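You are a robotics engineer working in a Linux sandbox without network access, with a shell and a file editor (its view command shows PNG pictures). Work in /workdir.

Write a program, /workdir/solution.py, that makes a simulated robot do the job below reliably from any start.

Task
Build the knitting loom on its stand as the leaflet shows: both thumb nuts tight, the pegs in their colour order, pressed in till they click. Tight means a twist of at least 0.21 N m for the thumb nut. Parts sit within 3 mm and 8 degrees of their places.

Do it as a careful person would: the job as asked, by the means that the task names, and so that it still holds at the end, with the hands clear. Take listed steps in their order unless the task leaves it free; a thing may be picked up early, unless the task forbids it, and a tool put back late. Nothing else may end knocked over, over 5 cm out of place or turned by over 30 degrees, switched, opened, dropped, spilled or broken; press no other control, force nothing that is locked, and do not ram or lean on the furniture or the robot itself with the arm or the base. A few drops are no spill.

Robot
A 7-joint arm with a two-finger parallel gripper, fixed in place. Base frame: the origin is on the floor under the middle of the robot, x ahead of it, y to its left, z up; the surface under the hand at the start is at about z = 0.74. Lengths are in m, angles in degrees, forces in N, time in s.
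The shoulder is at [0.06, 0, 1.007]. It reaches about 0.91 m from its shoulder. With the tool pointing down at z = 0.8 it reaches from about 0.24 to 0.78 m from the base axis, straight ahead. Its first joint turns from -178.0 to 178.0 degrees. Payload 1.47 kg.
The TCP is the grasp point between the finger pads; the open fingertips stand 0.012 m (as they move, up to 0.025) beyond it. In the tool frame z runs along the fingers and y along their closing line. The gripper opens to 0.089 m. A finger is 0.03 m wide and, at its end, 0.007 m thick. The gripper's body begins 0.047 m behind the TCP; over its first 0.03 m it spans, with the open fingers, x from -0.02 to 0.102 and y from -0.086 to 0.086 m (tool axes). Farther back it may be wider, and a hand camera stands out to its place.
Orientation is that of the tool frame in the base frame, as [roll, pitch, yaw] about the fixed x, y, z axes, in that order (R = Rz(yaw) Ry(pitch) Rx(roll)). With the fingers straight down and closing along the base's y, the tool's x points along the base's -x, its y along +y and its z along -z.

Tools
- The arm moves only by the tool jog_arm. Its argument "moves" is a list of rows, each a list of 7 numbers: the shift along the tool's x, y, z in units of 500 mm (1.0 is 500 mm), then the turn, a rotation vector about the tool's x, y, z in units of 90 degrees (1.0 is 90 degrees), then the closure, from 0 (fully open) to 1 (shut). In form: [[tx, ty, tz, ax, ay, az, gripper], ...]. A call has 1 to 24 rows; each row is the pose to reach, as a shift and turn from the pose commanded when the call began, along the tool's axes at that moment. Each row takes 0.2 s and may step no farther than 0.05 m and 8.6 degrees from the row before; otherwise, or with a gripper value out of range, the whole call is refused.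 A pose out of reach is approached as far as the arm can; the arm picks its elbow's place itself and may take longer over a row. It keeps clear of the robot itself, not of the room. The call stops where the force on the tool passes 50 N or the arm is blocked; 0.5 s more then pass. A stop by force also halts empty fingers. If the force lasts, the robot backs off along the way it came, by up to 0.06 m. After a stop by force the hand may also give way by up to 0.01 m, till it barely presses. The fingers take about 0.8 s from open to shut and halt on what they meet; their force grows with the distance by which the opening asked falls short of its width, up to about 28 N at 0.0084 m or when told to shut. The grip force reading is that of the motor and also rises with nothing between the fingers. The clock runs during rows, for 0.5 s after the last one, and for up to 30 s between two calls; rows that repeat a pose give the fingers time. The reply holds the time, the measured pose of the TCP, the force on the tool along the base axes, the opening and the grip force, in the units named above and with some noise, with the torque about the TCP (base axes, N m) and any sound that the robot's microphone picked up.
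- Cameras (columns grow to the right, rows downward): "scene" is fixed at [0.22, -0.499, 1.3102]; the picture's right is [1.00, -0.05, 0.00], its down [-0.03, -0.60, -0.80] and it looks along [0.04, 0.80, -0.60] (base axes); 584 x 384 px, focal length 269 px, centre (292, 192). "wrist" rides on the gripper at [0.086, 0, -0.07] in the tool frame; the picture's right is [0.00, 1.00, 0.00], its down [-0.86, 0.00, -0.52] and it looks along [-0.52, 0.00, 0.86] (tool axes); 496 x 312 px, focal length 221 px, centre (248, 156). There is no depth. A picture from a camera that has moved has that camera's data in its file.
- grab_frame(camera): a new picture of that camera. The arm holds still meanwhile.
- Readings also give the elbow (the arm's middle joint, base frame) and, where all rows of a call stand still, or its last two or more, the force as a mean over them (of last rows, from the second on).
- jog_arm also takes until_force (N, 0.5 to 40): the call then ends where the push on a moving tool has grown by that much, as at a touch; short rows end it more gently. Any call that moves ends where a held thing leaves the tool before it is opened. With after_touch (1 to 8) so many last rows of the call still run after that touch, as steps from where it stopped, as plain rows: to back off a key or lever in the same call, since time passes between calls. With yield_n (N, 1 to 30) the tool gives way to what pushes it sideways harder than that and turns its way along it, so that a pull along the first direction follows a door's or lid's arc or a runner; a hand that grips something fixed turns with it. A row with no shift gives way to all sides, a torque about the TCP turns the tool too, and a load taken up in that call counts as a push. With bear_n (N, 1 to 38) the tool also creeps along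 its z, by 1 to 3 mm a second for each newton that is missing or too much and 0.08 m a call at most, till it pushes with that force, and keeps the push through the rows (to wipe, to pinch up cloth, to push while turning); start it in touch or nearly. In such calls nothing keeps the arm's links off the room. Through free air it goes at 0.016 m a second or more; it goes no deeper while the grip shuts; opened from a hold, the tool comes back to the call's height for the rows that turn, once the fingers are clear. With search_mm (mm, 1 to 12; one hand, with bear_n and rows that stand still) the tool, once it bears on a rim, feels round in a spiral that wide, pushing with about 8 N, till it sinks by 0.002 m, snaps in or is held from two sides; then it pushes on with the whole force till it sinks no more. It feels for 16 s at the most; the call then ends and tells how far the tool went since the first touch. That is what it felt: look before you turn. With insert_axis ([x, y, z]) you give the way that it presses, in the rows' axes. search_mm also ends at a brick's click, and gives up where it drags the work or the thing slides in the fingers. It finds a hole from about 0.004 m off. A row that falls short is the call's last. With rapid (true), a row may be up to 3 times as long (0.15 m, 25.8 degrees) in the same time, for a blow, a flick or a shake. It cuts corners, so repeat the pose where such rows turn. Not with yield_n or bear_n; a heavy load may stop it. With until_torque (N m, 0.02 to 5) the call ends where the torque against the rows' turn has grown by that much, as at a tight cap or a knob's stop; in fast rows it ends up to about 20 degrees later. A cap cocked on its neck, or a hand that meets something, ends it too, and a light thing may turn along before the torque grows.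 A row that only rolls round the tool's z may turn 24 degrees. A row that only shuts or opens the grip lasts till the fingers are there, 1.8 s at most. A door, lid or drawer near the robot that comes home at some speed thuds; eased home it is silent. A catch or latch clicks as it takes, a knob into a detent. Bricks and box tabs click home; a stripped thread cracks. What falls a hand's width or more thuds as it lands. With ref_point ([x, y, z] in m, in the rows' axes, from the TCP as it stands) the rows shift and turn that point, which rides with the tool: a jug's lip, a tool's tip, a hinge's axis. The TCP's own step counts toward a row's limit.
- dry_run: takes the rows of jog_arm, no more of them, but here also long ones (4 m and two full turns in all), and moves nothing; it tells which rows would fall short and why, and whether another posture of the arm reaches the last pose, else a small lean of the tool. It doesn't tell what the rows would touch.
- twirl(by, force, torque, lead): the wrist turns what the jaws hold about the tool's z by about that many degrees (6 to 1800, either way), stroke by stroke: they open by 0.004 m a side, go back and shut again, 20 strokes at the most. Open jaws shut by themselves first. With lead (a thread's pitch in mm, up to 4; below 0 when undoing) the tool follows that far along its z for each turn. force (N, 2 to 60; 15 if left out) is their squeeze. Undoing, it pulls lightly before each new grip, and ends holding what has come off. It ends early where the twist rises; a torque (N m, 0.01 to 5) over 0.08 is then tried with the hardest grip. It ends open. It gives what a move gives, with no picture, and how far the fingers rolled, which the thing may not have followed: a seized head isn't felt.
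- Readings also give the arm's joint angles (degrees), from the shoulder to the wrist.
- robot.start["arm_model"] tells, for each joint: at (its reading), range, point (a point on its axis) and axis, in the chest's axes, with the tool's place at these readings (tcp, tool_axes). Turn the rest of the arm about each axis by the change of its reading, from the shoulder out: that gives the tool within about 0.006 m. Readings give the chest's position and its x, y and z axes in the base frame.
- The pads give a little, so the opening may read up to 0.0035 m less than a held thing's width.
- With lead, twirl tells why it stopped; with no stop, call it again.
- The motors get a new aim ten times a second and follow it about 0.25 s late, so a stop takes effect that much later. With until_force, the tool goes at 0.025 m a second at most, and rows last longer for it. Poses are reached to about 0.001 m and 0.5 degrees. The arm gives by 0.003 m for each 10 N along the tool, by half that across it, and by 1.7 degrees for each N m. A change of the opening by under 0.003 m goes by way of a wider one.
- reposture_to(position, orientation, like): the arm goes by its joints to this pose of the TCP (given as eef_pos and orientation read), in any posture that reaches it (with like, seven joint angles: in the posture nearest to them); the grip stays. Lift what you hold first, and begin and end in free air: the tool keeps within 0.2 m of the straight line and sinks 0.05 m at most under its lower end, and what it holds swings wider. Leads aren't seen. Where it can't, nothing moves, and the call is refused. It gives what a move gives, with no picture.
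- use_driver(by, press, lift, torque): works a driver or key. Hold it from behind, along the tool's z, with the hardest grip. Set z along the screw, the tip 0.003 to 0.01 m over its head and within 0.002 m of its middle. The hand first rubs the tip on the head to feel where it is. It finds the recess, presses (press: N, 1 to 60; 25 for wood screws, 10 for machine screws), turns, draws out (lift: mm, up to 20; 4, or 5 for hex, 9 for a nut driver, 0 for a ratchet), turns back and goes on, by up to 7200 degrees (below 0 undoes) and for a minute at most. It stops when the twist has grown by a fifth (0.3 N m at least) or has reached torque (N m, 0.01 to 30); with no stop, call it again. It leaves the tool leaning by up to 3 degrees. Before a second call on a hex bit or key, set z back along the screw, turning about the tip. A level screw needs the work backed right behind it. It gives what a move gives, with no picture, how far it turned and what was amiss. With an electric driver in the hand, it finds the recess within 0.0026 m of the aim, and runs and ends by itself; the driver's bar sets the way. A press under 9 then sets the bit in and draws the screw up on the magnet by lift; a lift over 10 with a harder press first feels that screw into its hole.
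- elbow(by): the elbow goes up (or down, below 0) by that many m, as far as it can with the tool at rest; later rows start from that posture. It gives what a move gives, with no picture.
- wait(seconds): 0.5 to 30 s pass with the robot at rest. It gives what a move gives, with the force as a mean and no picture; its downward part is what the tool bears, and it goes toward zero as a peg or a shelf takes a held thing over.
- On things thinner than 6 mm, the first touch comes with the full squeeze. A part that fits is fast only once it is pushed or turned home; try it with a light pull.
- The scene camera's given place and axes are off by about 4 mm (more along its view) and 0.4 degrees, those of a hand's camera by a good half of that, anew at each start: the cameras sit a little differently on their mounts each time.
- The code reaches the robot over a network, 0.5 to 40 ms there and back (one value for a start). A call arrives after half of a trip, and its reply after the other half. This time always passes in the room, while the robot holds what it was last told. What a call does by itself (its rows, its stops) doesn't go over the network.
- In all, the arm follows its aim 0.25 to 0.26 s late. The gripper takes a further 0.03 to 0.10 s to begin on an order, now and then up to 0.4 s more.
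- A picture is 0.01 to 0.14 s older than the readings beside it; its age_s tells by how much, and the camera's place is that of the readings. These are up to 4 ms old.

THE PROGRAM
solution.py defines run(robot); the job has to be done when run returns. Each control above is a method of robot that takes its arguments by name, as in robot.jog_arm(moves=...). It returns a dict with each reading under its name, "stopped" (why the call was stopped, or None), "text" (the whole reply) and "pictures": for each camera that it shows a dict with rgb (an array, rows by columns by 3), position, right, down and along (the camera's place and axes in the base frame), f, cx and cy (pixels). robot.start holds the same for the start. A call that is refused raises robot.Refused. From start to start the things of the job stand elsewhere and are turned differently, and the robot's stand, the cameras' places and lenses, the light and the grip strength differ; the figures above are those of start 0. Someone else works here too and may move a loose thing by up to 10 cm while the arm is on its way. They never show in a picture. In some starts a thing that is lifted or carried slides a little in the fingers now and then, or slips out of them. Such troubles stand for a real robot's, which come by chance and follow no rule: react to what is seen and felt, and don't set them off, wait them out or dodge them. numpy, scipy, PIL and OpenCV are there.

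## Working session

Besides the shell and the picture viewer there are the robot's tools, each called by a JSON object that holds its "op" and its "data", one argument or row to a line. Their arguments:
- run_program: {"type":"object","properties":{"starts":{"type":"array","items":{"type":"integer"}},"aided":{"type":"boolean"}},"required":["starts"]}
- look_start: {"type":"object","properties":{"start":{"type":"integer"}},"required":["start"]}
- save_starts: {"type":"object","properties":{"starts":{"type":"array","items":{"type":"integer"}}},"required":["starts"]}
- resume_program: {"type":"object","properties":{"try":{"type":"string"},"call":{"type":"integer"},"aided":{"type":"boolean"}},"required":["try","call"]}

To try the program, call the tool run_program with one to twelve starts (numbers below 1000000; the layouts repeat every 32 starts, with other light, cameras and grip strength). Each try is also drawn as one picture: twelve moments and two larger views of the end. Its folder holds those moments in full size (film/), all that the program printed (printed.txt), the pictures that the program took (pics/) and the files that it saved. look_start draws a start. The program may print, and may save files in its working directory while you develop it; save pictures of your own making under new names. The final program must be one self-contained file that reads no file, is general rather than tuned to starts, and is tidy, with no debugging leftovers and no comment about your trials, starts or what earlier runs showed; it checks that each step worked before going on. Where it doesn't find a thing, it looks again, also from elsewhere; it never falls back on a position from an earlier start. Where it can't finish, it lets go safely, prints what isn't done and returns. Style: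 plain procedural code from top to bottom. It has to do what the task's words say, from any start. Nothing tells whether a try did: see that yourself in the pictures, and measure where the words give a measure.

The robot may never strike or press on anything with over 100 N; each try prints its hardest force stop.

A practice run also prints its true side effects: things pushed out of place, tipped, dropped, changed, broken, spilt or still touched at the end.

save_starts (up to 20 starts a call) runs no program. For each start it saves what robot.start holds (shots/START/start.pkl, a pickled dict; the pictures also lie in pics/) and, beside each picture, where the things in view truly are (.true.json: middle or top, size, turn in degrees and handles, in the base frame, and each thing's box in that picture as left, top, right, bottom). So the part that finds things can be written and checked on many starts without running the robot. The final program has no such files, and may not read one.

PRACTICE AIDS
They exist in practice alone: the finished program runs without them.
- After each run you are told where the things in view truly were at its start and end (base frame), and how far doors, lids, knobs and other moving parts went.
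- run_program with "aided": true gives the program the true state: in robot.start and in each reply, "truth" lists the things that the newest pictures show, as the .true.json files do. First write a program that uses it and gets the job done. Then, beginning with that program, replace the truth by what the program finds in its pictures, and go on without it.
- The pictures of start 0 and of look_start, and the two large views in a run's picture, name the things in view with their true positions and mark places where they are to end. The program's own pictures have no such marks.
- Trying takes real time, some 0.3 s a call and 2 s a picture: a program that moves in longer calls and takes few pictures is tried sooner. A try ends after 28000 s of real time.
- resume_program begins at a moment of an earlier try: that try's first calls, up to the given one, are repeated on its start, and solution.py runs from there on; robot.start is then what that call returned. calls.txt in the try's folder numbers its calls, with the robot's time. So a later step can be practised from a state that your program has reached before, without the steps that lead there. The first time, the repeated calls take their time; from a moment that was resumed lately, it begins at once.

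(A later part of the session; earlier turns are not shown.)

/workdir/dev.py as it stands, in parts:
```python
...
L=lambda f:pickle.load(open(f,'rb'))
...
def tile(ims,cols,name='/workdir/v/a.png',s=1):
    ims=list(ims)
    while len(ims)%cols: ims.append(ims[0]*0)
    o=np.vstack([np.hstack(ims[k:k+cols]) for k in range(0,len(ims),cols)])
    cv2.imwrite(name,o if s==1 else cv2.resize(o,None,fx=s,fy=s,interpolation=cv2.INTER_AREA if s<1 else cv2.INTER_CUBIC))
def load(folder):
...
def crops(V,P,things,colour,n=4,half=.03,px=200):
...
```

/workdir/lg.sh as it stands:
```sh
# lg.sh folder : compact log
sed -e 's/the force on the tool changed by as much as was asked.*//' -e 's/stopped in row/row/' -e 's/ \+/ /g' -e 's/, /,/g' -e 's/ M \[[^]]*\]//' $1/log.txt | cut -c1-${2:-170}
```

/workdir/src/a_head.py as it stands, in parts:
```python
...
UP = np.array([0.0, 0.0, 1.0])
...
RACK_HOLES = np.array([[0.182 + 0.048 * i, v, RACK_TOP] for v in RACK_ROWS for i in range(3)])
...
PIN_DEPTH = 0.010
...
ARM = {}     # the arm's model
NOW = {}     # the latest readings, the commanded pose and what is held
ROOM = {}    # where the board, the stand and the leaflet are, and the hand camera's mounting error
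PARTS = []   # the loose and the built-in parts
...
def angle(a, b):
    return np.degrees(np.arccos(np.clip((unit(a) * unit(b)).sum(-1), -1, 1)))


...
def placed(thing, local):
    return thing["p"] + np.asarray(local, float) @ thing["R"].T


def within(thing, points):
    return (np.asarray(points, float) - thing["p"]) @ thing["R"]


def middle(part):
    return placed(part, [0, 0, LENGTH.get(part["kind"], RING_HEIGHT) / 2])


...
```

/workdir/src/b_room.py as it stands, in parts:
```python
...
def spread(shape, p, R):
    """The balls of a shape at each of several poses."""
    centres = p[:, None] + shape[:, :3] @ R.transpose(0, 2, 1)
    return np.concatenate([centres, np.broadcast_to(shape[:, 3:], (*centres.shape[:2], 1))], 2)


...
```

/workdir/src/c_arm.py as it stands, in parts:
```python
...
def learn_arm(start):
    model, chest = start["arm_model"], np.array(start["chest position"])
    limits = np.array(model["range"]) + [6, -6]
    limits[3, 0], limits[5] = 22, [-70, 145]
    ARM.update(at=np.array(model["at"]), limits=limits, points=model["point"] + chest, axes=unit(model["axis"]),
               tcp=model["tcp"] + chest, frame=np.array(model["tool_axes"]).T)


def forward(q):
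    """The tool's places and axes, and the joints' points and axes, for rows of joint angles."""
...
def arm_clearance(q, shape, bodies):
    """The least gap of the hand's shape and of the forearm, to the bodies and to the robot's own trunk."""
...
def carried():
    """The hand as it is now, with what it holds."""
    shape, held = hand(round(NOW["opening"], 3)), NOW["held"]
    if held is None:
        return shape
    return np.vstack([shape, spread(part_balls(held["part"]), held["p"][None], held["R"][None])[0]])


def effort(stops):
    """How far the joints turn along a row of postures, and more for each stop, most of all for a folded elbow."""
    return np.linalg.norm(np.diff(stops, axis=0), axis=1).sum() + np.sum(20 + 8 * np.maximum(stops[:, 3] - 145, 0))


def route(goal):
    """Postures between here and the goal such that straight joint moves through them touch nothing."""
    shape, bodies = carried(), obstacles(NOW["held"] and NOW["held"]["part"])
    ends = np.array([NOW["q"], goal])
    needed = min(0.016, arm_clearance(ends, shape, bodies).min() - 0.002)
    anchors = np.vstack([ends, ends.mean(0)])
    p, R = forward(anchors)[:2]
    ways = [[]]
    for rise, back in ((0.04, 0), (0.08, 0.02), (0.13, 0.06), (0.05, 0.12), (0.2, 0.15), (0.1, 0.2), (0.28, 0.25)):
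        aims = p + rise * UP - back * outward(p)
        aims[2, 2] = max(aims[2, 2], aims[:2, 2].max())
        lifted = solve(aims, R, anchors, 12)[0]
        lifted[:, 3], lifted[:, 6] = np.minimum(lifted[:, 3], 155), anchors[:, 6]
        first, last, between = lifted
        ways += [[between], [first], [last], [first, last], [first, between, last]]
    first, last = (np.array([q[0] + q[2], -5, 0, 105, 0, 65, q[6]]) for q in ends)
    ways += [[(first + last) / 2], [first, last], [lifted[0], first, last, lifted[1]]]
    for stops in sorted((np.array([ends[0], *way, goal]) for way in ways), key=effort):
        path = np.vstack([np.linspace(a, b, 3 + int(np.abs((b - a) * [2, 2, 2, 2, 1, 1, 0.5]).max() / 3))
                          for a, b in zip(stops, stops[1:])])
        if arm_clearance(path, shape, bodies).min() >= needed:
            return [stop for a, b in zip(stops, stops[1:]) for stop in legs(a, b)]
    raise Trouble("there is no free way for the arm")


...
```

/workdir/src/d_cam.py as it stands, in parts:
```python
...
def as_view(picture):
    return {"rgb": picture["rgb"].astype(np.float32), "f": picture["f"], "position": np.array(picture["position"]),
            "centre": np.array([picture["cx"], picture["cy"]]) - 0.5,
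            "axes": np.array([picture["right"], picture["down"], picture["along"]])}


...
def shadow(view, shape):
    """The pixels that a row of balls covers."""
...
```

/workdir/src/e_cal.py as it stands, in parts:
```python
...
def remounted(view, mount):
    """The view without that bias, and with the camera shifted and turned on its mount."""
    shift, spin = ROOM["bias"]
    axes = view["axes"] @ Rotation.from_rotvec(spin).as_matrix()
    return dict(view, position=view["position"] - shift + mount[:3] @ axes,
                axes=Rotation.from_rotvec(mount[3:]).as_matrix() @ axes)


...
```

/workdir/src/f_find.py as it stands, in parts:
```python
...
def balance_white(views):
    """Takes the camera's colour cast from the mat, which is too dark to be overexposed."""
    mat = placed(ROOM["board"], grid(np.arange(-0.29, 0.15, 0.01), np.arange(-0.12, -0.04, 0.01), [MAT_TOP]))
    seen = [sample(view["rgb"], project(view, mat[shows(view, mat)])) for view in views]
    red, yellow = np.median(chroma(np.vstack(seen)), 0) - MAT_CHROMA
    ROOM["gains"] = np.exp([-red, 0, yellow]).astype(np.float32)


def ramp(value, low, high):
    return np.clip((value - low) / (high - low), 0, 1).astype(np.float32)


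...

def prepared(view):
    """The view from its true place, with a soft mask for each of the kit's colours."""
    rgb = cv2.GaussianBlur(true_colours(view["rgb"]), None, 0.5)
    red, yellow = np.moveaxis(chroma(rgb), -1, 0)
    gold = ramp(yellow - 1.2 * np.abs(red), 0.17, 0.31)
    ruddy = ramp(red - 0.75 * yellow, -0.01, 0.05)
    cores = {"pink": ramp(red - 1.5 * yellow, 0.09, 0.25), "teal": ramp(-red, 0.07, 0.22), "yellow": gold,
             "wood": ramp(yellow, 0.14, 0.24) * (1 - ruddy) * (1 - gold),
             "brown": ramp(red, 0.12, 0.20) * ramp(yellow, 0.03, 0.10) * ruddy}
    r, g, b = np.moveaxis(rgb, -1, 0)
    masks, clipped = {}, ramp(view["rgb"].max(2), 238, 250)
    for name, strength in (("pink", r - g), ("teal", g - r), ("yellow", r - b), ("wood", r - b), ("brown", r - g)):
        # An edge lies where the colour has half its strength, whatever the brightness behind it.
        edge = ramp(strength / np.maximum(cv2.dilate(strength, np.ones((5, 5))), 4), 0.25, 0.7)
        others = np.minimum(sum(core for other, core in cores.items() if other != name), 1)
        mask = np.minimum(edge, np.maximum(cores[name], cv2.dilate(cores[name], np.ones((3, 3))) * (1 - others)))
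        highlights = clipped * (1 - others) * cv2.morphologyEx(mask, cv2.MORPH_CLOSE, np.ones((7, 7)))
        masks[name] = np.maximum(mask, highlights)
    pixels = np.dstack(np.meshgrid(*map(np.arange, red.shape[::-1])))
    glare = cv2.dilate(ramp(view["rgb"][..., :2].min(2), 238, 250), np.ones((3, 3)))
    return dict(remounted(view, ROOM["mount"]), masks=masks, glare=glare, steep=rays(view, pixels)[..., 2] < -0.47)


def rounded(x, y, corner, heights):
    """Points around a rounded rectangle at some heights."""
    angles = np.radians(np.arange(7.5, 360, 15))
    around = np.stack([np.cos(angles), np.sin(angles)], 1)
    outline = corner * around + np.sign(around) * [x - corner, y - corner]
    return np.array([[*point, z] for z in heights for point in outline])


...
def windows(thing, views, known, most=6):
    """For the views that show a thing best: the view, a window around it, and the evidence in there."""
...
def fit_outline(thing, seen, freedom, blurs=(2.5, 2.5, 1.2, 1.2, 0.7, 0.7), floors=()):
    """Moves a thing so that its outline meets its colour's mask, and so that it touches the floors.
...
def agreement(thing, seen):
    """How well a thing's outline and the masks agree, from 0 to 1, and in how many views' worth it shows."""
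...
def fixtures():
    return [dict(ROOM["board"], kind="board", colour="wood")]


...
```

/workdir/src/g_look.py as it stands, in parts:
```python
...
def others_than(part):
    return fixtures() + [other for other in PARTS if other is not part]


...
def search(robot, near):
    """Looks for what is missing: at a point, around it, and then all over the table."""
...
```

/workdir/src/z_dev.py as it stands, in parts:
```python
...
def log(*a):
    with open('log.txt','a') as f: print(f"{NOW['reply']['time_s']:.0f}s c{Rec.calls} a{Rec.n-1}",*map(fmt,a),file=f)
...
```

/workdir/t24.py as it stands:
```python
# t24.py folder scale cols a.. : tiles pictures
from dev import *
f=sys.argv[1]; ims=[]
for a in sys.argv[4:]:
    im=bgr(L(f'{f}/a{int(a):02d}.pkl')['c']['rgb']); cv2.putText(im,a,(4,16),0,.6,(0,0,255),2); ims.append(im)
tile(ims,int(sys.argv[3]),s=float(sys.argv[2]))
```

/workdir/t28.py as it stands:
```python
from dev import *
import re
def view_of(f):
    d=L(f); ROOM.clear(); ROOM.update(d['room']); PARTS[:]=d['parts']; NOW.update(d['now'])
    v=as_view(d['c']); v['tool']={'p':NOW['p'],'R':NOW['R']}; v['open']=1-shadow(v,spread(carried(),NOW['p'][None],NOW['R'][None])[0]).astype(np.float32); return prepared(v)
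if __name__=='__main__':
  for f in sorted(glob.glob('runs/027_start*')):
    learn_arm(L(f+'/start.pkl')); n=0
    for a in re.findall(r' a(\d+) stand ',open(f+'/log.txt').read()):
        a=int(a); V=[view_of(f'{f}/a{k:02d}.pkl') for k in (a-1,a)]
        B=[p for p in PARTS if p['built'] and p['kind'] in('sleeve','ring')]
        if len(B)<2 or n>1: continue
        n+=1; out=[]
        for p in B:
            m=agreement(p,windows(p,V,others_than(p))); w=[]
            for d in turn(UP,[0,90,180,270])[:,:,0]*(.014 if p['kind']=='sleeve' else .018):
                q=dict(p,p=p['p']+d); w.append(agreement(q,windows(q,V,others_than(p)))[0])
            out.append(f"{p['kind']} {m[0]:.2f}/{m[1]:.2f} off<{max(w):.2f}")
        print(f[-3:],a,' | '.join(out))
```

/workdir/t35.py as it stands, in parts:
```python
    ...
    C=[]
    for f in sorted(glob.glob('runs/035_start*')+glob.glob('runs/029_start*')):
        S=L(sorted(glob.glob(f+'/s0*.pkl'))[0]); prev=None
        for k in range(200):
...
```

```bash
cd /workdir && sh lg.sh runs/035_start207 170 | grep -B5 -A2 TROUBLE | cut -c1-170; echo; sh lg.sh runs/035_start212 170 | grep -B4 -A2 "TROUBLE\|thumb" | cut -c1-170
```

```text
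280s c188 a37 inspect wsleeve(0.107,0.051,0.054 t0 az20) 0.16 0.00
280s c188 a37 MOVE ynut(0.051,-0.118,0.016 t0 az-24) lean 0 w 28 open 38 -> ynut(-0.103,0.050,0.103 t0 az20) built 82 real 597
286s c192 a38 confirm ynut(0.051,-0.118,0.016 t0 az-24) [-0.72 0.11 0. ] 0.00 0.88 1.02
293s c198 a38 at [ 0. -0.7 -0.4] F [-0.7,-0.5,-0.7] w 37.5
294s c199 a38 shut [-0.1 -0.7 0.2] F [0.1,-0.3,0.5] w 27.0
295s c200 a38 TROUBLE the nut isn't in the grip
306s c209 a40 search 0 2 17
315s c216 a42 stand [-0.66 -0.34 0. ] -0.00 0.98 0.85
--
315s c216 a42 inspect wsleeve(0.107,0.051,0.054 t0 az17) 0.50 0.00
315s c216 a42 MOVE ynut(0.050,-0.118,0.016 t0 az-61) lean 0 w 28 open 38 -> ynut(-0.103,0.050,0.103 t0 az17) built 82 real 634
321s c220 a43 confirm ynut(0.050,-0.118,0.016 t0 az-61) [-0.65 -0.14 0. ] 0.00 0.88 1.02
326s c223 a43 at [ 0.3 -0.5 -0.1] F [0.1,-0.3,0.5] w 37.8
327s c224 a43 shut [ 0.3 -0.5 0. ] F [-0.3,0.6,0.3] w 25.4
329s c226 a43 TROUBLE the nut isn't in the grip
340s c235 a45 search 0 2 17
349s c242 a47 stand [0.1 0.03 0. ] -0.01 0.98 0.85
--
1346s c689 a99 press d=-1.5 F [-0.8,3.2,8.7] w 13.7
1349s c691 a99 open F [0.4,-0.1,0.1] w 22.2
1359s c699 a101 stand [ 0.1 -0.13 0. ] -0.12 0.98 0.76
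1359s c699 a101 ring 1 [-0.6 0.01 -0. ] 0.02
1365s c703 a102 come over 0 0.28 0.81
1365s c703 a102 TROUBLE a peg isn't where it was put
1372s c709 a104 search 0 2 16
1435s c752 a118 search 1 16 16

736s c285 a53 MOVE ppeg(0.293,-0.109,0.016 t89 az25) lean -45 w 14 open 24 -> ppeg(-0.012,0.104,0.109 t0 az-40) built 137 real 1191
744s c290 a54 confirm ppeg(0.293,-0.109,0.016 t89 az25) [ 0.69 -0.21 0. ] 0.12 0.91 0.98
748s c292 a54 at [-0. -0.5 -0.2] F [0.8,-0.1,0.3] w 24.2
749s c293 a54 shut [-0. -0.5 -0.2] F [0.0,0.3,1.2] w 14.2
750s c294 a54 TROUBLE the peg isn't in the grip
763s c305 a56 search 0 2 17
763s c305 a56 MOVE ppeg(0.012,-0.101,0.016 t86 az-113) lean -45 w 14 open 24 -> ppeg(-0.012,0.104,0.109 t0 az-40) built 150 real 1222
```

```bash
cd /workdir && sh lg.sh runs/035_start207 170 | sed -n '/13[0-9][0-9]s.*MOVE/,$p' | cut -c1-150 | head -50; python3 t24.py runs/035_start207 0.8 3 99 100 101 102 103 104; sh lg.sh runs/035_start212 170 | grep "press" | cut -c1-100
```

```text
703s c263 a51 press d=-1.2 F [-1.2,-0.8,13.4] w 13.5 heard: snap
732s c282 a53 press d=-1.2 F [-1.8,-2.4,15.3] w 13.2 heard: snap
803s c329 a58 press d=-0.1 F [-1.5,-1.0,12.8] w 13.8 heard: snap
883s c378 a64 press d=-0.1 F [-3.0,-0.1,14.9] w 14.1 heard: snap
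915s c400 a66 press d=0.0 F [-0.8,-0.3,7.6] w 13.5 heard: snap
951s c423 a68 press d=-1.5 F [-1.9,-1.7,9.1] w 13.7 heard: snap
1031s c473 a74 press d=-0.8 F [-2.5,-0.1,12.9] w 13.5 heard: snap
1136s c542 a82 press d=-0.9 F [-1.0,-0.9,15.0] w 14.1 heard: snap
1171s c566 a84 press d=-0.0 F [-1.1,-1.2,8.2] w 13.9 heard: snap
1211s c592 a86 press d=-0.8 F [-1.1,0.9,14.9] w 14.2 heard: snap
1247s c611 a88 press d=-0.1 F [-1.7,-1.4,14.5] w 14.1 heard: snap
1363s c683 a96 press d=-0.4 F [-3.4,-4.4,14.3] w 13.6 heard: snap
```

View /workdir/v/a.png

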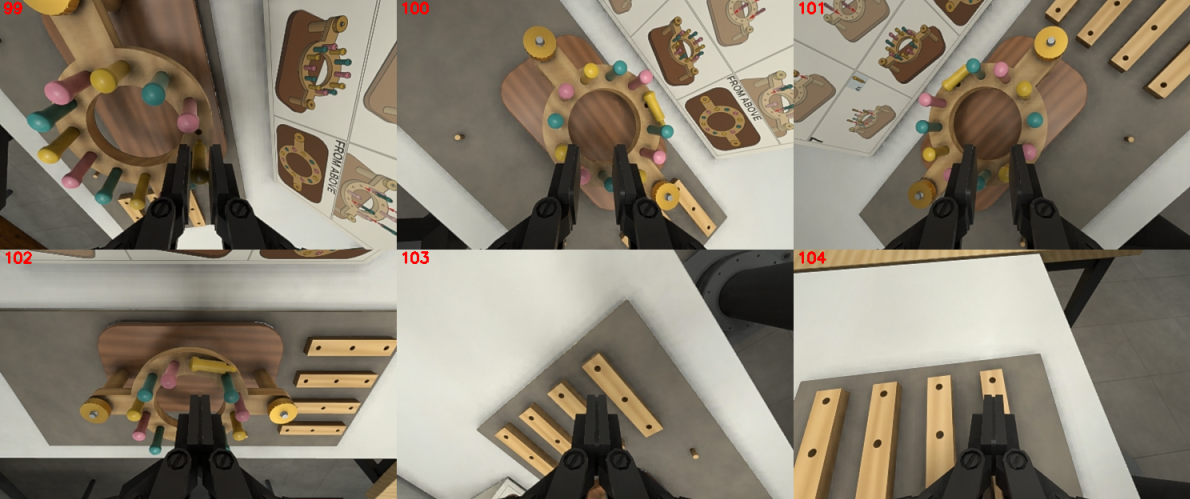

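```bash
cd /workdir && sh lg.sh runs/035_start207 170 | tail -52 | cut -c1-150 | head -48
```

```text
1310s c680 a99 held (0.88 0.87 0.76) [-5.21 -0.39 6.75] 2.98
1313s c683 a99 over [-0.2 -0.4 0. ] F [1.4,-0.2,-0.6] w 13.7
1315s c684 a99 down [ 0.1 0.2 -1.6] d=-1.4 F [0.0,-0.2,0.8] w 13.7 row 8: 
1317s c685 a99 again d=0.1 F [0.0,-0.2,1.3] w 13.7 row 6: 
1334s c686 a99 feel [-0.4 -0. -4.3] d=1.2 F [0.1,-0.1,5.5] w 13.7 the tool went since the first touch: [-0.0008,0.0006,-0.0025]
1336s c687 a99 again d=-0.2 F [0.2,-0.9,1.3] w 13.7 row 5: 
1344s c688 a99 feel [-1.6 -1.8 -9.9] d=6.9 F [1.4,1.4,-1.1] w 13.7 the tool went since the first touch: [-0.0005,-0.0012,-0.0051] row 3: it sank and b
1346s c689 a99 press d=-1.5 F [-0.8,3.2,8.7] w 13.7
1349s c691 a99 open F [0.4,-0.1,0.1] w 22.2
1359s c699 a101 stand [ 0.1 -0.13 0. ] -0.12 0.98 0.76
1359s c699 a101 ring 1 [-0.6 0.01 -0. ] 0.02
1365s c703 a102 come over 0 0.28 0.81
1365s c703 a102 TROUBLE a peg isn't where it was put
1372s c709 a104 search 0 2 16
1435s c752 a118 search 1 16 16
1500s c808 a136 search 2 18 17
1500s c808 a136 MOVE ypeg(0.026,0.107,0.103 t85 az171) lean -70 w 14 open 19 -> ypeg(0.278,-0.019,0.035 t0 az0) rest 290 real 2389
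1514s c812 a137 confirm ypeg(0.026,0.107,0.103 t85 az171) [-0.45 0.5 0. ] 1.68 0.91 0.94
1522s c819 a137 at [0.1 0.2 0.8] F [0.3,0.2,-0.5] w 18.9
1523s c820 a137 shut [-0.2 0.3 0.8] F [-0.4,1.3,0.7] w 14.0
1528s c825 a138 held (0.75 0.88 0.63) [1.15 0.37 0.5 ] 1.47
1531s c826 a138 over [-0.3 0.2 -0.4] F [0.0,0.0,0.2] w 13.6
1534s c827 a138 down [ 0.1 0.1 -10.6] d=7.5 F [0.2,1.6,1.4] w 13.6
1535s c828 a138 lower [ 0.3 0.4 -0.6] d=-0.5 F [-0.2,-1.1,0.3] w 13.6 row 6: 
1536s c829 a138 open F [0.3,-0.4,-0.8] w 21.7
1538s c830 a138 MOVE ypeg(0.278,-0.019,0.035 t0 az0) lean 0 w 14 open 24 -> ypeg(0.017,0.104,0.109 t0 az18) built 82 real 2424
1545s c835 a139 confirm ypeg(0.278,-0.019,0.035 t0 az0) [ 0.11 -0.2 0. ] 0.00 0.96 0.91
1549s c837 a139 at [ 0.5 -0.1 -0.2] F [-0.2,0.0,-0.2] w 23.6
1550s c838 a139 shut [ 0.4 -0.1 -0.2] F [-0.5,1.0,0.4] w 13.6
1556s c843 a140 held (0.90 0.92 0.81) [ 0.88 -0.57 -0.2 ] 0.64
1556s c843 a140 hover stand 0.81 0.98 0.34
1556s c843 a140 ring 1 [0.35 0.07 0. ] -0.01
1560s c846 a140 over [-0.3 -0.1 0.2] F [-0.1,0.7,-0.5] w 13.6
1563s c847 a140 down [-0.5 0.1 -7.5] d=4.5 F [-0.5,1.2,0.6] w 13.6 row 12: 
1566s c848 a140 press d=-0.1 F [-1.4,-1.0,11.1] w 13.6 heard: snap
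1568s c850 a140 open F [-0.5,-0.1,0.1] w 22.2
1578s c858 a142 stand [ 0.03 -0.13 0. ] 0.04 0.98 0.76
1578s c858 a142 ring 0 [0. 0. 0.] 0.00
1584s c864 a144 inspect ppeg(0.017,-0.002,0.109 t0 az17) 0.85 2.47
1584s c864 a144 inspect ppeg(0.056,0.066,0.109 t0 az17) 0.71 3.92
1584s c864 a144 inspect ppeg(-0.050,0.037,0.109 t0 az17) 0.83 2.72
1584s c864 a144 inspect tpeg(0.042,0.012,0.109 t0 az17) 0.66 2.54
1584s c864 a144 inspect tpeg(0.042,0.090,0.109 t0 az17) 0.60 3.21
1584s c864 a144 inspect tpeg(-0.036,0.012,0.109 t0 az17) 0.74 2.80
1584s c864 a144 inspect tpeg(-0.036,0.090,0.109 t0 az17) 0.63 3.32
1584s c864 a144 inspect ypeg(0.056,0.037,0.109 t0 az17) 0.80 1.96
1584s c864 a144 inspect ypeg(-0.012,-0.002,0.109 t0 az17) 0.81 0.54
1584s c864 a144 inspect ypeg(-0.050,0.066,0.109 t0 az17) 0.85 3.04
```

```bash
cd /workdir && cat > t36.py <<'E'
import glob,re,sys,collections,numpy as np
R=[]
for f in sorted(sum((glob.glob(f'runs/{n}_start*/log.txt') for n in sys.argv[1:]),[])):
    t=open(f).read()
    for blk in re.split(r'(?=\n\d+s c\d+ a\d+ (?:MOVE|PUSH))',t)[1:]:
        m=re.search(r'MOVE \w(\w+)\(.*? lean (-?\d+) w (\d+) .*?-> \w+\(([-\d.]+),([-\d.]+),([-\d.]+) t(\d+).*?(built|rest)',blk)
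        if not m or ' down ' not in blk: continue
        held=re.search(r'held \(([\d.]+) ([\d.]+) ([\d.]+)\)',blk)
        d=float(re.search(r'down .*?d=([-\d.]+)',blk)[1]); pr=re.search(r'press .*?d=([-\d.]+) F \[.*?, .*?, (.*?)\](.*)',blk)
        R.append(dict(run=f.split('/')[1][-3:],c=re.search(r'c(\d+)',blk)[1],kind=m[1],lean=abs(int(m[2])),built=m[8],d=d,feel=blk.count(' feel '),tries=blk.count(' down '),press=pr and (float(pr[1]),float(pr[2]),'snap' in pr[3]),thumb=' thumb ' in blk,held=held and tuple(map(float,held.groups())),trouble='TROUBLE' in blk))
G=collections.defaultdict(list)
for r in R: G[r['kind'],r['built'],r['lean']].append(r)
for k,g in sorted(G.items()): print(k,len(g),'feel',sum(r['feel']>0 for r in g),'retry',sum(r['tries']>1 for r in g),'nopress',sum(r['press'] is None for r in g) if k[:2]==('peg','built') else '','nosnap',sum(bool(r['press']) and not r['press'][2] for r in g),'trouble',sum(r['trouble'] for r in g))
print('odd:')
for r in R:
    if (r['kind']=='peg' and r['built']=='built' and (r['feel'] or not r['press'] or not r['press'][2])) or (r['held'] and r['held'][1]<.7): print(*r.values())
for kind in('peg','nut','sleeve'):
    h=np.array([r['held'] for r in R if r['kind']==kind and r['held']]); print(kind,np.percentile(h,[0,1,5,50],axis=0).round(2).tolist())
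E
python3 t36.py 027 029 035
```

```text
('nut', 'built', 0) 54 feel 15 retry 0 nopress  nosnap 0 trouble 1
('nut', 'built', 30) 2 feel 0 retry 0 nopress  nosnap 0 trouble 0
('peg', 'built', 0) 155 feel 5 retry 0 nopress 0 nosnap 3 trouble 1
('peg', 'built', 10) 9 feel 0 retry 0 nopress 0 nosnap 0 trouble 0
('peg', 'built', 15) 32 feel 1 retry 0 nopress 1 nosnap 2 trouble 1
('peg', 'built', 20) 4 feel 0 retry 0 nopress 1 nosnap 1 trouble 0
('peg', 'built', 30) 49 feel 1 retry 0 nopress 0 nosnap 1 trouble 0
('peg', 'built', 45) 40 feel 3 retry 0 nopress 2 nosnap 2 trouble 0
('peg', 'built', 60) 23 feel 2 retry 0 nopress 0 nosnap 2 trouble 0
('peg', 'built', 70) 9 feel 1 retry 0 nopress 1 nosnap 0 trouble 0
('peg', 'rest', 0) 1 feel 0 retry 0 nopress  nosnap 0 trouble 0
('peg', 'rest', 30) 9 feel 1 retry 0 nopress  nosnap 0 trouble 0
('peg', 'rest', 45) 9 feel 1 retry 0 nopress  nosnap 0 trouble 0
('peg', 'rest', 60) 4 feel 2 retry 0 nopress  nosnap 0 trouble 0
('peg', 'rest', 70) 1 feel 0 retry 0 nopress  nosnap 0 trouble 0
('ring', 'built', 0) 29 feel 12 retry 0 nopress  nosnap 0 trouble 0
('sleeve', 'built', 0) 43 feel 6 retry 0 nopress  nosnap 0 trouble 0
('sleeve', 'built', 15) 5 feel 2 retry 0 nopress  nosnap 0 trouble 0
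('sleeve', 'built', 45) 1 feel 1 retry 0 nopress  nosnap 0 trouble 0
('sleeve', 'built', 60) 5 feel 3 retry 0 nopress  nosnap 0 trouble 0
('sleeve', 'built', 110) 1 feel 1 retry 0 nopress  nosnap 0 trouble 0
('sleeve', 'built', 120) 2 feel 2 retry 0 nopress  nosnap 0 trouble 0
('sleeve', 'built', 150) 1 feel 1 retry 0 nopress  nosnap 0 trouble 0
odd:
128 485 peg 45 built -0.8 1 1 (-0.2, 8.5, True) False (0.64, 0.92, 1.02) False
129 398 peg 45 built 5.1 0 1 None True (0.72, 0.72, 0.86) False
134 557 peg 30 built 4.9 0 1 (-1.2, 11.0, True) False (0.66, 0.69, 0.93) False
134 576 peg 60 built 0.9 1 1 (-0.7, 8.8, True) False (0.85, 0.88, 0.72) False
134 623 peg 30 built 5.2 0 1 (2.6, 10.8, False) True (0.81, 0.81, 0.69) False
138 398 peg 60 built 5.8 0 1 (-0.6, 8.9, False) False (0.77, 0.85, 0.92) False
138 593 peg 20 built 4.2 0 1 None True (0.86, 0.86, 0.82) False
164 638 peg 70 built 4.1 0 1 None True (0.81, 0.83, 0.82) False
165 486 peg 45 built -0.8 1 1 (-0.3, 12.0, True) False (0.74, 0.77, 0.89) False
165 551 peg 30 built 5.1 0 1 (0.1, 10.2, True) False (0.67, 0.69, 0.7) False
173 319 peg 0 built 0.7 1 1 (1.8, 10.9, False) True (0.84, 0.85, 0.96) False
174 588 peg 30 built -0.6 1 1 (-0.1, 10.9, True) False (0.75, 0.78, 0.89) False
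191 521 peg 45 built -0.6 1 1 (0.7, 9.9, False) True (0.85, 0.92, 1.02) False
195 349 peg 45 built 4.9 0 1 (3.3, 11.7, False) True (0.77, 0.95, 1.04) False
195 514 peg 15 built 9.2 0 1 (-4.9, 2.5, False) True (0.46, 0.51, 0.94) True
195 568 peg 70 built -1.2 1 1 (1.1, 9.1, True) False (0.73, 0.75, 0.89) False
195 620 peg 15 built -0.2 1 1 (-0.7, 7.5, True) False (0.75, 0.76, 0.98) False
207 508 peg 0 built 3.0 1 1 (-0.3, 16.2, True) False (0.75, 0.83, 0.94) False
207 661 peg 0 built -1.4 2 1 (-1.5, 8.7, False) False (0.86, 0.89, 0.76) True
208 624 peg 15 built 5.1 0 1 None True (0.72, 0.77, 0.41) False
210 372 peg 15 built 4.6 0 1 (2.9, 10.6, False) True (0.88, 0.92, 0.99) False
210 480 peg 45 built 4.4 0 1 None True (0.85, 0.87, 0.85) False
210 536 peg 60 built -1.0 1 1 (-4.4, 10.2, False) True (0.83, 0.91, 0.84) False
211 278 peg 20 built 5.5 0 1 (2.5, 11.4, False) True (0.81, 0.84, 0.99) False
211 411 peg 45 built 4.9 0 1 (-0.6, 10.7, True) False (0.65, 0.67, 0.9) False
211 479 peg 0 built -0.1 1 1 (2.7, 9.8, False) True (0.85, 0.88, 0.69) False
213 583 peg 0 built 2.2 1 1 (0.7, 16.5, True) False (0.86, 0.9, 0.82) False
peg [[0.46, 0.51, 0.32], [0.63, 0.69, 0.41], [0.7, 0.76, 0.7], [0.83, 0.86, 0.94]]
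nut [[0.86, 0.88, 0.7], [0.87, 0.89, 0.75], [0.88, 0.9, 0.8], [0.9, 0.92, 0.99]]
sleeve [[0.65, 0.76, 0.89], [0.69, 0.78, 0.9], [0.75, 0.81, 0.94], [0.82, 0.85, 1.0]]
```

```bash
cd /workdir && export OMP_NUM_THREADS=1 && python3 - <<'E'
f='src/c_arm.py'; s=open(f).read()
a=s.index('def effort(stops):'); b=s.index('def route(goal):')
s=s[:a]+'''def postures_along(stops):
    return np.vstack([np.linspace(a, b, 3 + int(np.abs((b - a) * [2, 2, 2, 2, 1, 1, 0.5]).max() / 3))
                      for a, b in zip(stops, stops[1:])])


def near_edge(points):
    """How far points lie out toward the table's edges, from where a falling part is safe."""
    u, v, _ = within(ROOM["board"], points).T
    return np.maximum(np.abs(u) - 0.27, 0) + np.maximum(-0.06 - v, 0)


def effort(stops):
    """How far the joints turn along a row of postures, and more for each stop, most of all for a folded elbow.

    A part is best carried low and well inside the table's edges."""
    cost = np.linalg.norm(np.diff(stops, axis=0), axis=1).sum() + np.sum(20 + 8 * np.maximum(stops[:, 3] - 145, 0))
    if NOW["held"] is None:
        return cost
    path = forward(np.linspace(stops[:-1], stops[1:], 5).reshape(-1, 7))[0]
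    return cost + 2000 * (path[:, 2] + 1.5 * near_edge(path)).max()


'''+s[b:]
s=s.replace('''        path = np.vstack([np.linspace(a, b, 3 + int(np.abs((b - a) * [2, 2, 2, 2, 1, 1, 0.5]).max() / 3))
                          for a, b in zip(stops, stops[1:])])
        if arm_clearance(path, shape, bodies).min() >= needed:''','''        if arm_clearance(postures_along(stops), shape, bodies).min() >= needed:''')
open(f,'w').write(s)
E
python3 t35.py 0 1
```

```text
478 s each 0.2066153023532245
zmax [0.099 0.13  0.191 0.213 0.23  0.238 0.267 0.317]
umax [0.038 0.065 0.156 0.264 0.343 0.368 0.405 0.426]
vmin [-0.183 -0.173 -0.132 -0.094 -0.035  0.026  0.062  0.089]
v extra [-0.092 -0.02   0.     0.     0.     0.     0.     0.   ]
legs [1. 1. 1. 2. 2. 2. 3. 4.]
length [0.133 0.181 0.28  0.355 0.447 0.608 0.715 0.858]
[[173.    96.     0.36   0.19  -0.1   -0.06   3.     0.91]
 [212.    70.     0.36   0.26  -0.1    0.     2.     0.79]
 [195.   119.     0.34   0.27  -0.18  -0.1    3.     0.98]
 [213.   100.     0.33   0.36  -0.14   0.     2.     0.67]
 [185.    73.     0.32   0.42  -0.12   0.     2.     0.7 ]
 [208.    87.     0.32   0.28  -0.03   0.     2.     0.5 ]
 [194.    67.     0.32   0.44  -0.09  -0.01   4.     1.01]
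 [172.    79.     0.3    0.25  -0.1    0.     2.     0.69]]
[[195.   119.     0.34   0.27  -0.18  -0.1    3.     0.98]
 [207.    90.     0.19   0.32  -0.08  -0.1    2.     0.38]
 [188.    52.     0.2    0.33  -0.06  -0.1    2.     0.37]
 [200.    51.     0.19   0.32  -0.07  -0.1    2.     0.37]
 [188.    60.     0.19   0.35  -0.1   -0.09   2.     0.41]
 [167.    79.     0.19   0.32  -0.06  -0.09   2.     0.36]
 [173.    94.     0.22   0.18  -0.02  -0.08   2.     0.41]
 [213.    96.     0.2    0.36  -0.17  -0.07   2.     0.72]]
```

```bash
cd /workdir && export OMP_NUM_THREADS=1 && cat t16.py; cat > t37.py <<'E'
from t28 import *
f='runs/035_start195'; learn_arm(L(f+'/start.pkl'))
V=[view_of(f'{f}/a{k:02d}.pkl') for k in (67,68,69,70,71)]
for t in L(f+'/a68.pkl')['truth']:
    if 'teal' in t['name'] or 'rack' in t['name']: print(t['name'],within(ROOM['board'],t['centre']).round(4),t['tilt'])
pose={'kind':'peg','colour':'teal','built':False,'p':placed(ROOM['board'],RACK_HOLES[6]-PIN_DEPTH*UP),'R':np.eye(3)}
PARTS[:]=[p for p in PARTS if np.linalg.norm(middle(p)-middle(pose))>.02]
for vs in [V[1:]]+[[v] for v in V]:
    seen=windows(pose,vs,fixtures()+PARTS); fit=fit_outline(pose,seen,[.003,.003,.001,.03,.03,.001])
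    print(np.round(agreement(pose,seen),2),np.round(agreement(fit,seen),2),within(ROOM['board'],middle(fit)),angle(fit['R'][:,2],UP))
tile(crops(V[:3],middle(pose),[pose],'teal',3)+crops(V[3:],middle(pose),[pose],'teal',3),6)
E
python3 t37.py
```

```text
exec(open('dev.py').read())
def setup(n):
    A,R_,P,N=L(f'lay/{n}.pkl'); ARM.update(A); ROOM.clear(); ROOM.update(R_); PARTS[:]=P; NOW.update(N)
def desc(p):
    b=within(ROOM['board'],middle(p)); return f"{p['colour'][0]}{p['kind']}({b[0]:.3f},{b[1]:.3f},{b[2]:.3f} r{np.linalg.norm((p['p']-ARM['points'][0])[:2]):.2f} t{angle(p['R'][:,2],UP):.0f} az{bearing(p['R'][:,2]@ROOM['board']['R']):.0f})"
def why(p):
    H=holds(p['kind']); f=lambda b:min(s['cost'] for s in stances(p,H,b,.005))<np.inf
    return ':'+('T' if f(obstacles(p)) else '-')+('N' if f(obstacles(*loose())) else '-')+('L' if f(obstacles(*PARTS)) else '-')
STEPS=[('sleeve','wood'),('ring','wood'),('nut','yellow'),('peg','pink'),('peg','teal'),('peg','yellow')]
if __name__=='__main__':
  for n in map(int,sys.argv[1:]):
    setup(n); t0=time.time(); out=[]; bad=[]
    for kind,col in STEPS:
        for k in range(14):
            goals=[g for g in loom_places(kind,col) if not any(p['built'] and np.linalg.norm(p['p']-g['p'])<.005 and p['kind']==kind for p in PARTS)]
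            if not goals or not loose(kind,col): break
            m=plan(loose(kind,col),goals)
            if m is None:
                for p,g in zip(loose(kind,col),goals): bad.append(desc(p)+why(p)); p.update(p=g['p'],R=g['R'],built=True)
                break
            g=m['goal']; h=m['take']['hold']
            out.append(f"{kind[0]}{h['lean']}{'e' if h['width']>.04 or (kind=='nut' and h['width']<.02) else ''}{'n' if m['take']['opening']-h['span']<.007 else ''}"+('' if g['built'] else '>R' if g['entry'] else '>S'))
            m['part'].update(p=g['p'],R=g['R'],built=g['built'])
    print(n,f'{time.time()-t0:.0f}s',' '.join(o for o in out if o!='p0'),'BAD' if bad else '',*bad,flush=True)
teal loom peg [-0.0395  0.0117  0.109 ] 3
teal loom peg [0.1826 0.0371 0.034 ] 0
teal loom peg [0.3155 0.054  0.014 ] 84
teal loom peg [0.039  0.0887 0.109 ] 3
[0.7  3.63] [0.72 3.49] [0.1824 0.0392 0.0354] 6.023294756887624
[0.81 0.94] [0.83 0.96] [0.1811 0.0368 0.0359] 3.7332743514337823
[0.78 0.93] [0.81 0.96] [0.1808 0.0391 0.0335] 2.9813868177002285
[0.62 0.88] [0.68 0.86] [0.1854 0.0401 0.0329] 9.96995591497379
[0.76 0.94] [0.8  0.96] [0.1809 0.039  0.034 ] 3.4591654981820192
[0.63 0.88] [0.71 0.87] [0.1848 0.0401 0.034 ] 10.239193597126373
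```

View /workdir/v/a.png

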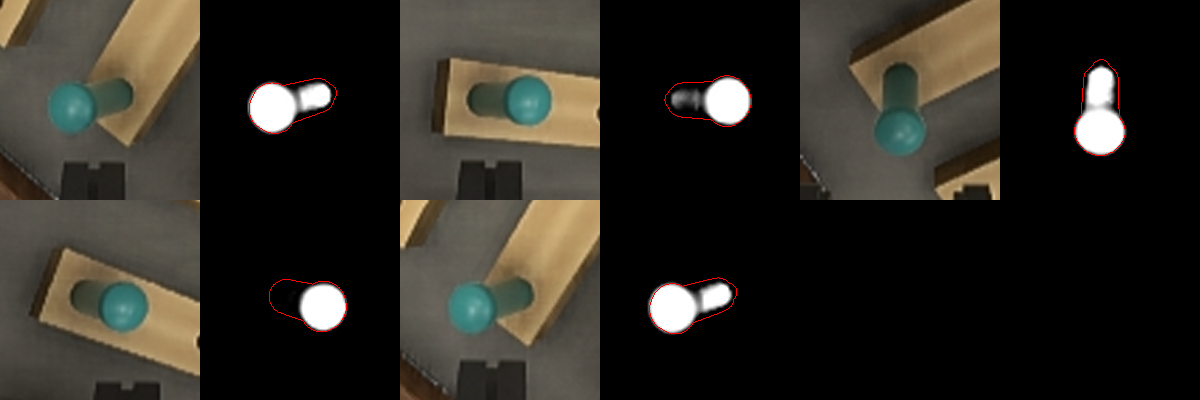

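```bash
cd /workdir && export OMP_NUM_THREADS=1 && cat > t38.py <<'E'
# mask variants: agreement of the surveyed pegs, per run
import dev
from dev import *
import inspect as I
src=open('src/f_find.py').read(); a=src.index('def prepared'); b=src.index('def rounded'); base=src[a:b]
old='ramp(-red, 0.07, 0.22)'
VAR=[old,'ramp(0.5 * np.clip(yellow, 0, 0.2) - red, 0.07, 0.22)','ramp(0.7 * np.clip(yellow, 0, 0.2) - red, 0.06, 0.17)']
F=[]
for v in VAR:
    assert old in base; exec(base.replace(old,v),dev.__dict__); F.append(dev.prepared)
for f in sorted(glob.glob('runs/035_start*')+glob.glob('runs/029_start17*')+glob.glob('runs/027_start13*')):
    S=L(sorted(glob.glob(f+'/s0*.pkl'))[0]); ARM.update(S[0]); ROOM.clear(); ROOM.update(S[1]); V=[]
    for k in range(16):
        e=L(f'{f}/a{k:02d}.pkl')
        if 'white' in e['room'] or 'gains' in e['room']: break
        NOW.update(e['now']); v=as_view(e['c']); v['open']=1-shadow(v,spread(carried(),NOW['p'][None],NOW['R'][None])[0]).astype(np.float32); V.append(v)
    PARTS[:]=S[2]; balance_white([remounted(v,ROOM['mount']) for v in V]); out=[]
    for fn in F:
        W=[fn(v) for v in V]; m=[agreement(p,windows(p,W,others_than(p)))[0] for p in PARTS if p['colour']=='teal']; o=[agreement(p,windows(p,W,others_than(p)))[0] for p in PARTS if p['colour']!='teal']
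        false=np.mean([(w['masks']['teal']*w['open']*w['steep']).sum() for w in W])
        out.append(f"{min(m):.2f} {np.mean(m):.2f} o{np.mean(o):.3f} px{false:.0f}")
    print(f[-3:],' | '.join(out),flush=True)
E
python3 t38.py
```

```text
134 0.63 0.78 o0.898 px544 | 0.64 0.78 o0.898 px546 | 0.67 0.79 o0.898 px550
138 0.81 0.85 o0.889 px1028 | 0.82 0.85 o0.889 px1031 | 0.82 0.85 o0.889 px1039
171 0.80 0.81 o0.894 px412 | 0.80 0.82 o0.894 px416 | 0.81 0.82 o0.894 px423
172 0.77 0.83 o0.892 px686 | 0.78 0.83 o0.892 px691 | 0.79 0.83 o0.892 px699
173 0.81 0.85 o0.888 px692 | 0.81 0.85 o0.888 px694 | 0.81 0.85 o0.888 px698
174 0.73 0.78 o0.866 px859 | 0.74 0.79 o0.866 px866 | 0.77 0.80 o0.865 px877
169 0.70 0.74 o0.898 px344 | 0.72 0.75 o0.898 px353 | 0.73 0.77 o0.898 px389
194 0.81 0.83 o0.888 px672 | 0.81 0.83 o0.888 px675 | 0.81 0.83 o0.888 px680
195 0.72 0.80 o0.904 px757 | 0.72 0.80 o0.904 px762 | 0.72 0.81 o0.904 px771
200 0.73 0.76 o0.890 px479 | 0.74 0.76 o0.890 px484 | 0.75 0.78 o0.890 px495
201 0.70 0.74 o0.880 px330 | 0.71 0.75 o0.880 px332 | 0.74 0.76 o0.880 px339
207 0.82 0.84 o0.883 px1132 | 0.82 0.84 o0.883 px1138 | 0.82 0.85 o0.883 px1145
208 0.72 0.77 o0.885 px479 | 0.72 0.78 o0.885 px483 | 0.73 0.79 o0.885 px491
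209 0.68 0.78 o0.882 px469 | 0.70 0.79 o0.882 px472 | 0.75 0.80 o0.882 px481
210 0.74 0.82 o0.906 px660 | 0.75 0.82 o0.906 px662 | 0.75 0.82 o0.906 px668
211 0.82 0.84 o0.860 px1066 | 0.82 0.84 o0.860 px1069 | 0.82 0.84 o0.860 px1072
212 0.75 0.77 o0.882 px609 | 0.75 0.78 o0.882 px613 | 0.75 0.78 o0.882 px621
213 0.74 0.81 o0.871 px454 | 0.74 0.81 o0.870 px461 | 0.74 0.82 o0.871 px476
```

```bash
cd /workdir && export OMP_NUM_THREADS=1 && python3 - <<'E'
f='src/f_find.py'; s=open(f).read()
s=s.replace('''    cores = {"pink": ramp(red - 1.5 * yellow, 0.09, 0.25), "teal": ramp(-red, 0.07, 0.22), "yellow": gold,
''','''    cores = {"pink": ramp(red - 1.5 * yellow, 0.09, 0.25), "yellow": gold,
             "teal": ramp(0.7 * np.clip(yellow, 0, 0.2) - red, 0.06, 0.17),
''')
open(f,'w').write(s)
s=open('t38.py').read()
a=s.index("old='ramp"); b=s.index('F=[]')
s=s[:a]+'''old='edge = ramp(strength / np.maximum(cv2.dilate(strength, np.ones((5, 5))), 4), 0.25, 0.7)'
VAR=[old,'low = np.minimum(cv2.erode(strength, np.ones((5, 5))), 0); edge = ramp((strength - low) / np.maximum(cv2.dilate(strength, np.ones((5, 5))) - low, 4), 0.25, 0.7)','low = 0.5 * np.minimum(cv2.erode(strength, np.ones((5, 5))), 0); edge = ramp((strength - low) / np.maximum(cv2.dilate(strength, np.ones((5, 5))) - low, 4), 0.25, 0.7)']
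'''+s[b:]
open('t38.py','w').write(s)
E
python3 t38.py
```

```text
134 0.67 0.79 o0.898 px550 | 0.67 0.80 o0.898 px615 | 0.67 0.79 o0.898 px577
138 0.82 0.85 o0.889 px1039 | 0.82 0.86 o0.890 px1135 | 0.82 0.86 o0.890 px1081
171 0.81 0.82 o0.894 px423 | 0.82 0.82 o0.894 px521 | 0.82 0.82 o0.894 px464
172 0.79 0.83 o0.892 px699 | 0.79 0.84 o0.891 px900 | 0.79 0.84 o0.892 px759
173 0.81 0.85 o0.888 px698 | 0.86 0.88 o0.888 px828 | 0.85 0.87 o0.888 px741
174 0.77 0.80 o0.865 px877 | 0.77 0.81 o0.862 px996 | 0.77 0.81 o0.863 px916
169 0.73 0.77 o0.898 px389 | 0.75 0.78 o0.899 px538 | 0.74 0.78 o0.899 px494
194 0.81 0.83 o0.888 px680 | 0.82 0.85 o0.888 px781 | 0.82 0.84 o0.888 px725
195 0.72 0.81 o0.904 px771 | 0.78 0.83 o0.904 px906 | 0.76 0.82 o0.904 px832
200 0.75 0.78 o0.890 px495 | 0.75 0.79 o0.890 px643 | 0.75 0.79 o0.890 px540
201 0.74 0.76 o0.880 px339 | 0.75 0.77 o0.881 px393 | 0.74 0.77 o0.880 px357
207 0.82 0.85 o0.883 px1145 | 0.83 0.85 o0.884 px1337 | 0.83 0.85 o0.884 px1207
208 0.73 0.79 o0.885 px491 | 0.74 0.79 o0.886 px608 | 0.74 0.79 o0.885 px525
209 0.75 0.80 o0.882 px481 | 0.76 0.82 o0.883 px615 | 0.76 0.81 o0.882 px520
210 0.75 0.82 o0.906 px668 | 0.76 0.83 o0.905 px764 | 0.76 0.83 o0.905 px706
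211 0.82 0.84 o0.860 px1072 | 0.83 0.86 o0.860 px1218 | 0.83 0.85 o0.860 px1117
212 0.75 0.78 o0.882 px621 | 0.75 0.81 o0.883 px758 | 0.75 0.80 o0.882 px667
213 0.74 0.82 o0.871 px476 | 0.77 0.83 o0.869 px590 | 0.76 0.82 o0.869 px514
```

```bash
cd /workdir && for f in runs/035_start* runs/029_start*; do sh lg.sh $f 100 | grep "thumb" | sed "s/^/${f: -3} /"; done | cut -c1-100; grep -h "peg.*t[0-9] \|t1[0-9] " /dev/null; python3 - <<'E'
import json,glob
# pegs that start in rack holes, over the saved layouts
for n in range(32):
    for f in glob.glob(f'/workdir/shots/{n}/**/*scene*.true.json',recursive=True)[:1]:
        T=json.load(open(f)); T=T if isinstance(T,list) else T.get('things',T)
        z=[t['centre'][2] for t in T if 'peg' in t['name'] and 'rack' not in t['name'] and t['centre'][2]>.766]
        if z: print(n,z)
E
```

```text
195 853s c382 a62 thumb [2.1 1. 1.2] F [-1.0,-0.3,6.6] w 0.0
195 855s c383 a62 thumb [ 2.5 1.7 -1. ] F [-1.2,-0.7,12.2] w 0.0 heard: snap
195 1109s c553 a96 thumb [ 1.8 0.6 -5.2] F [1.0,-0.1,-0.1] w 0.1
195 1110s c554 a96 thumb [ 0.9 0.3 -9.9] F [0.1,0.2,0.5] w 0.1
195 1112s c555 a96 thumb [ 1.2 0.4 -14.9] F [-0.8,0.6,0.1] w 0.1
195 1114s c556 a96 thumb [ 0.4 0.2 -19.6] F [0.2,-1.1,-0.3] w 0.1
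208 1325s c656 a96 thumb [1.4 1.9 2.8] F [-0.9,0.0,9.3] w 0.0
208 1327s c657 a96 thumb [ 3.8 1.6 -1.4] F [-1.0,-0.7,15.5] w 0.0 heard: snap
210 926s c406 a70 thumb [0.3 0.8 1.4] F [-1.8,-0.7,8.0] w 0.0
210 928s c407 a70 thumb [ 1.3 0.8 -0.6] F [-0.9,-0.3,11.7] w 0.0 heard: snap
210 930s c408 a70 thumb [ 2.3 1.6 -0.5] F [-0.7,-1.0,2.1] w 0.0 row 6: 
210 932s c409 a70 thumb [ 3.7 2.5 -0.8] F [-1.4,0.9,8.5] w 0.0
210 1077s c512 a81 thumb [2.5 0.4 3.2] F [-0.4,-1.7,9.8] w 0.0
210 1080s c513 a81 thumb [ 3.6 0.7 -1.1] F [-0.6,-1.4,14.7] w 0.0 heard: snap
210 1190s c578 a88 thumb [ 0.8 -0.1 1.4] F [0.6,0.2,7.6] w 0.0
210 1192s c579 a88 thumb [ 2.5 0.4 -0.7] F [-0.6,-1.3,12.6] w 0.0 heard: snap
211 732s c316 a54 thumb [0.9 0.7 2.8] F [0.5,-0.4,9.5] w 0.0
211 734s c317 a54 thumb [ 1.3 1.6 -0.8] F [-1.1,-0.1,14.5] w 0.0 heard: snap
211 1036s c517 a75 thumb [1.4 1.4 2. ] F [0.0,-0.4,8.3] w 0.0
211 1038s c518 a75 thumb [ 1.7 1.6 -1.2] F [-1.2,0.0,13.1] w 0.0 heard: snap
164 1292s c671 a104 thumb [ 0.8 2.4 -0.2] F [0.4,0.7,7.2] w 0.0 heard: snap
173 798s c362 a62 thumb [2.2 0.2 2.3] F [-0.9,-0.4,8.3] w 0.1
173 800s c363 a62 thumb [ 2.4 1.4 -1.5] F [-0.7,0.4,12.9] w 0.1 heard: snap
191 1160s c558 a85 thumb [1.8 1.3 0.1] F [-1.3,0.0,7.9] w 0.0 heard: snap
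3 [0.774]
```

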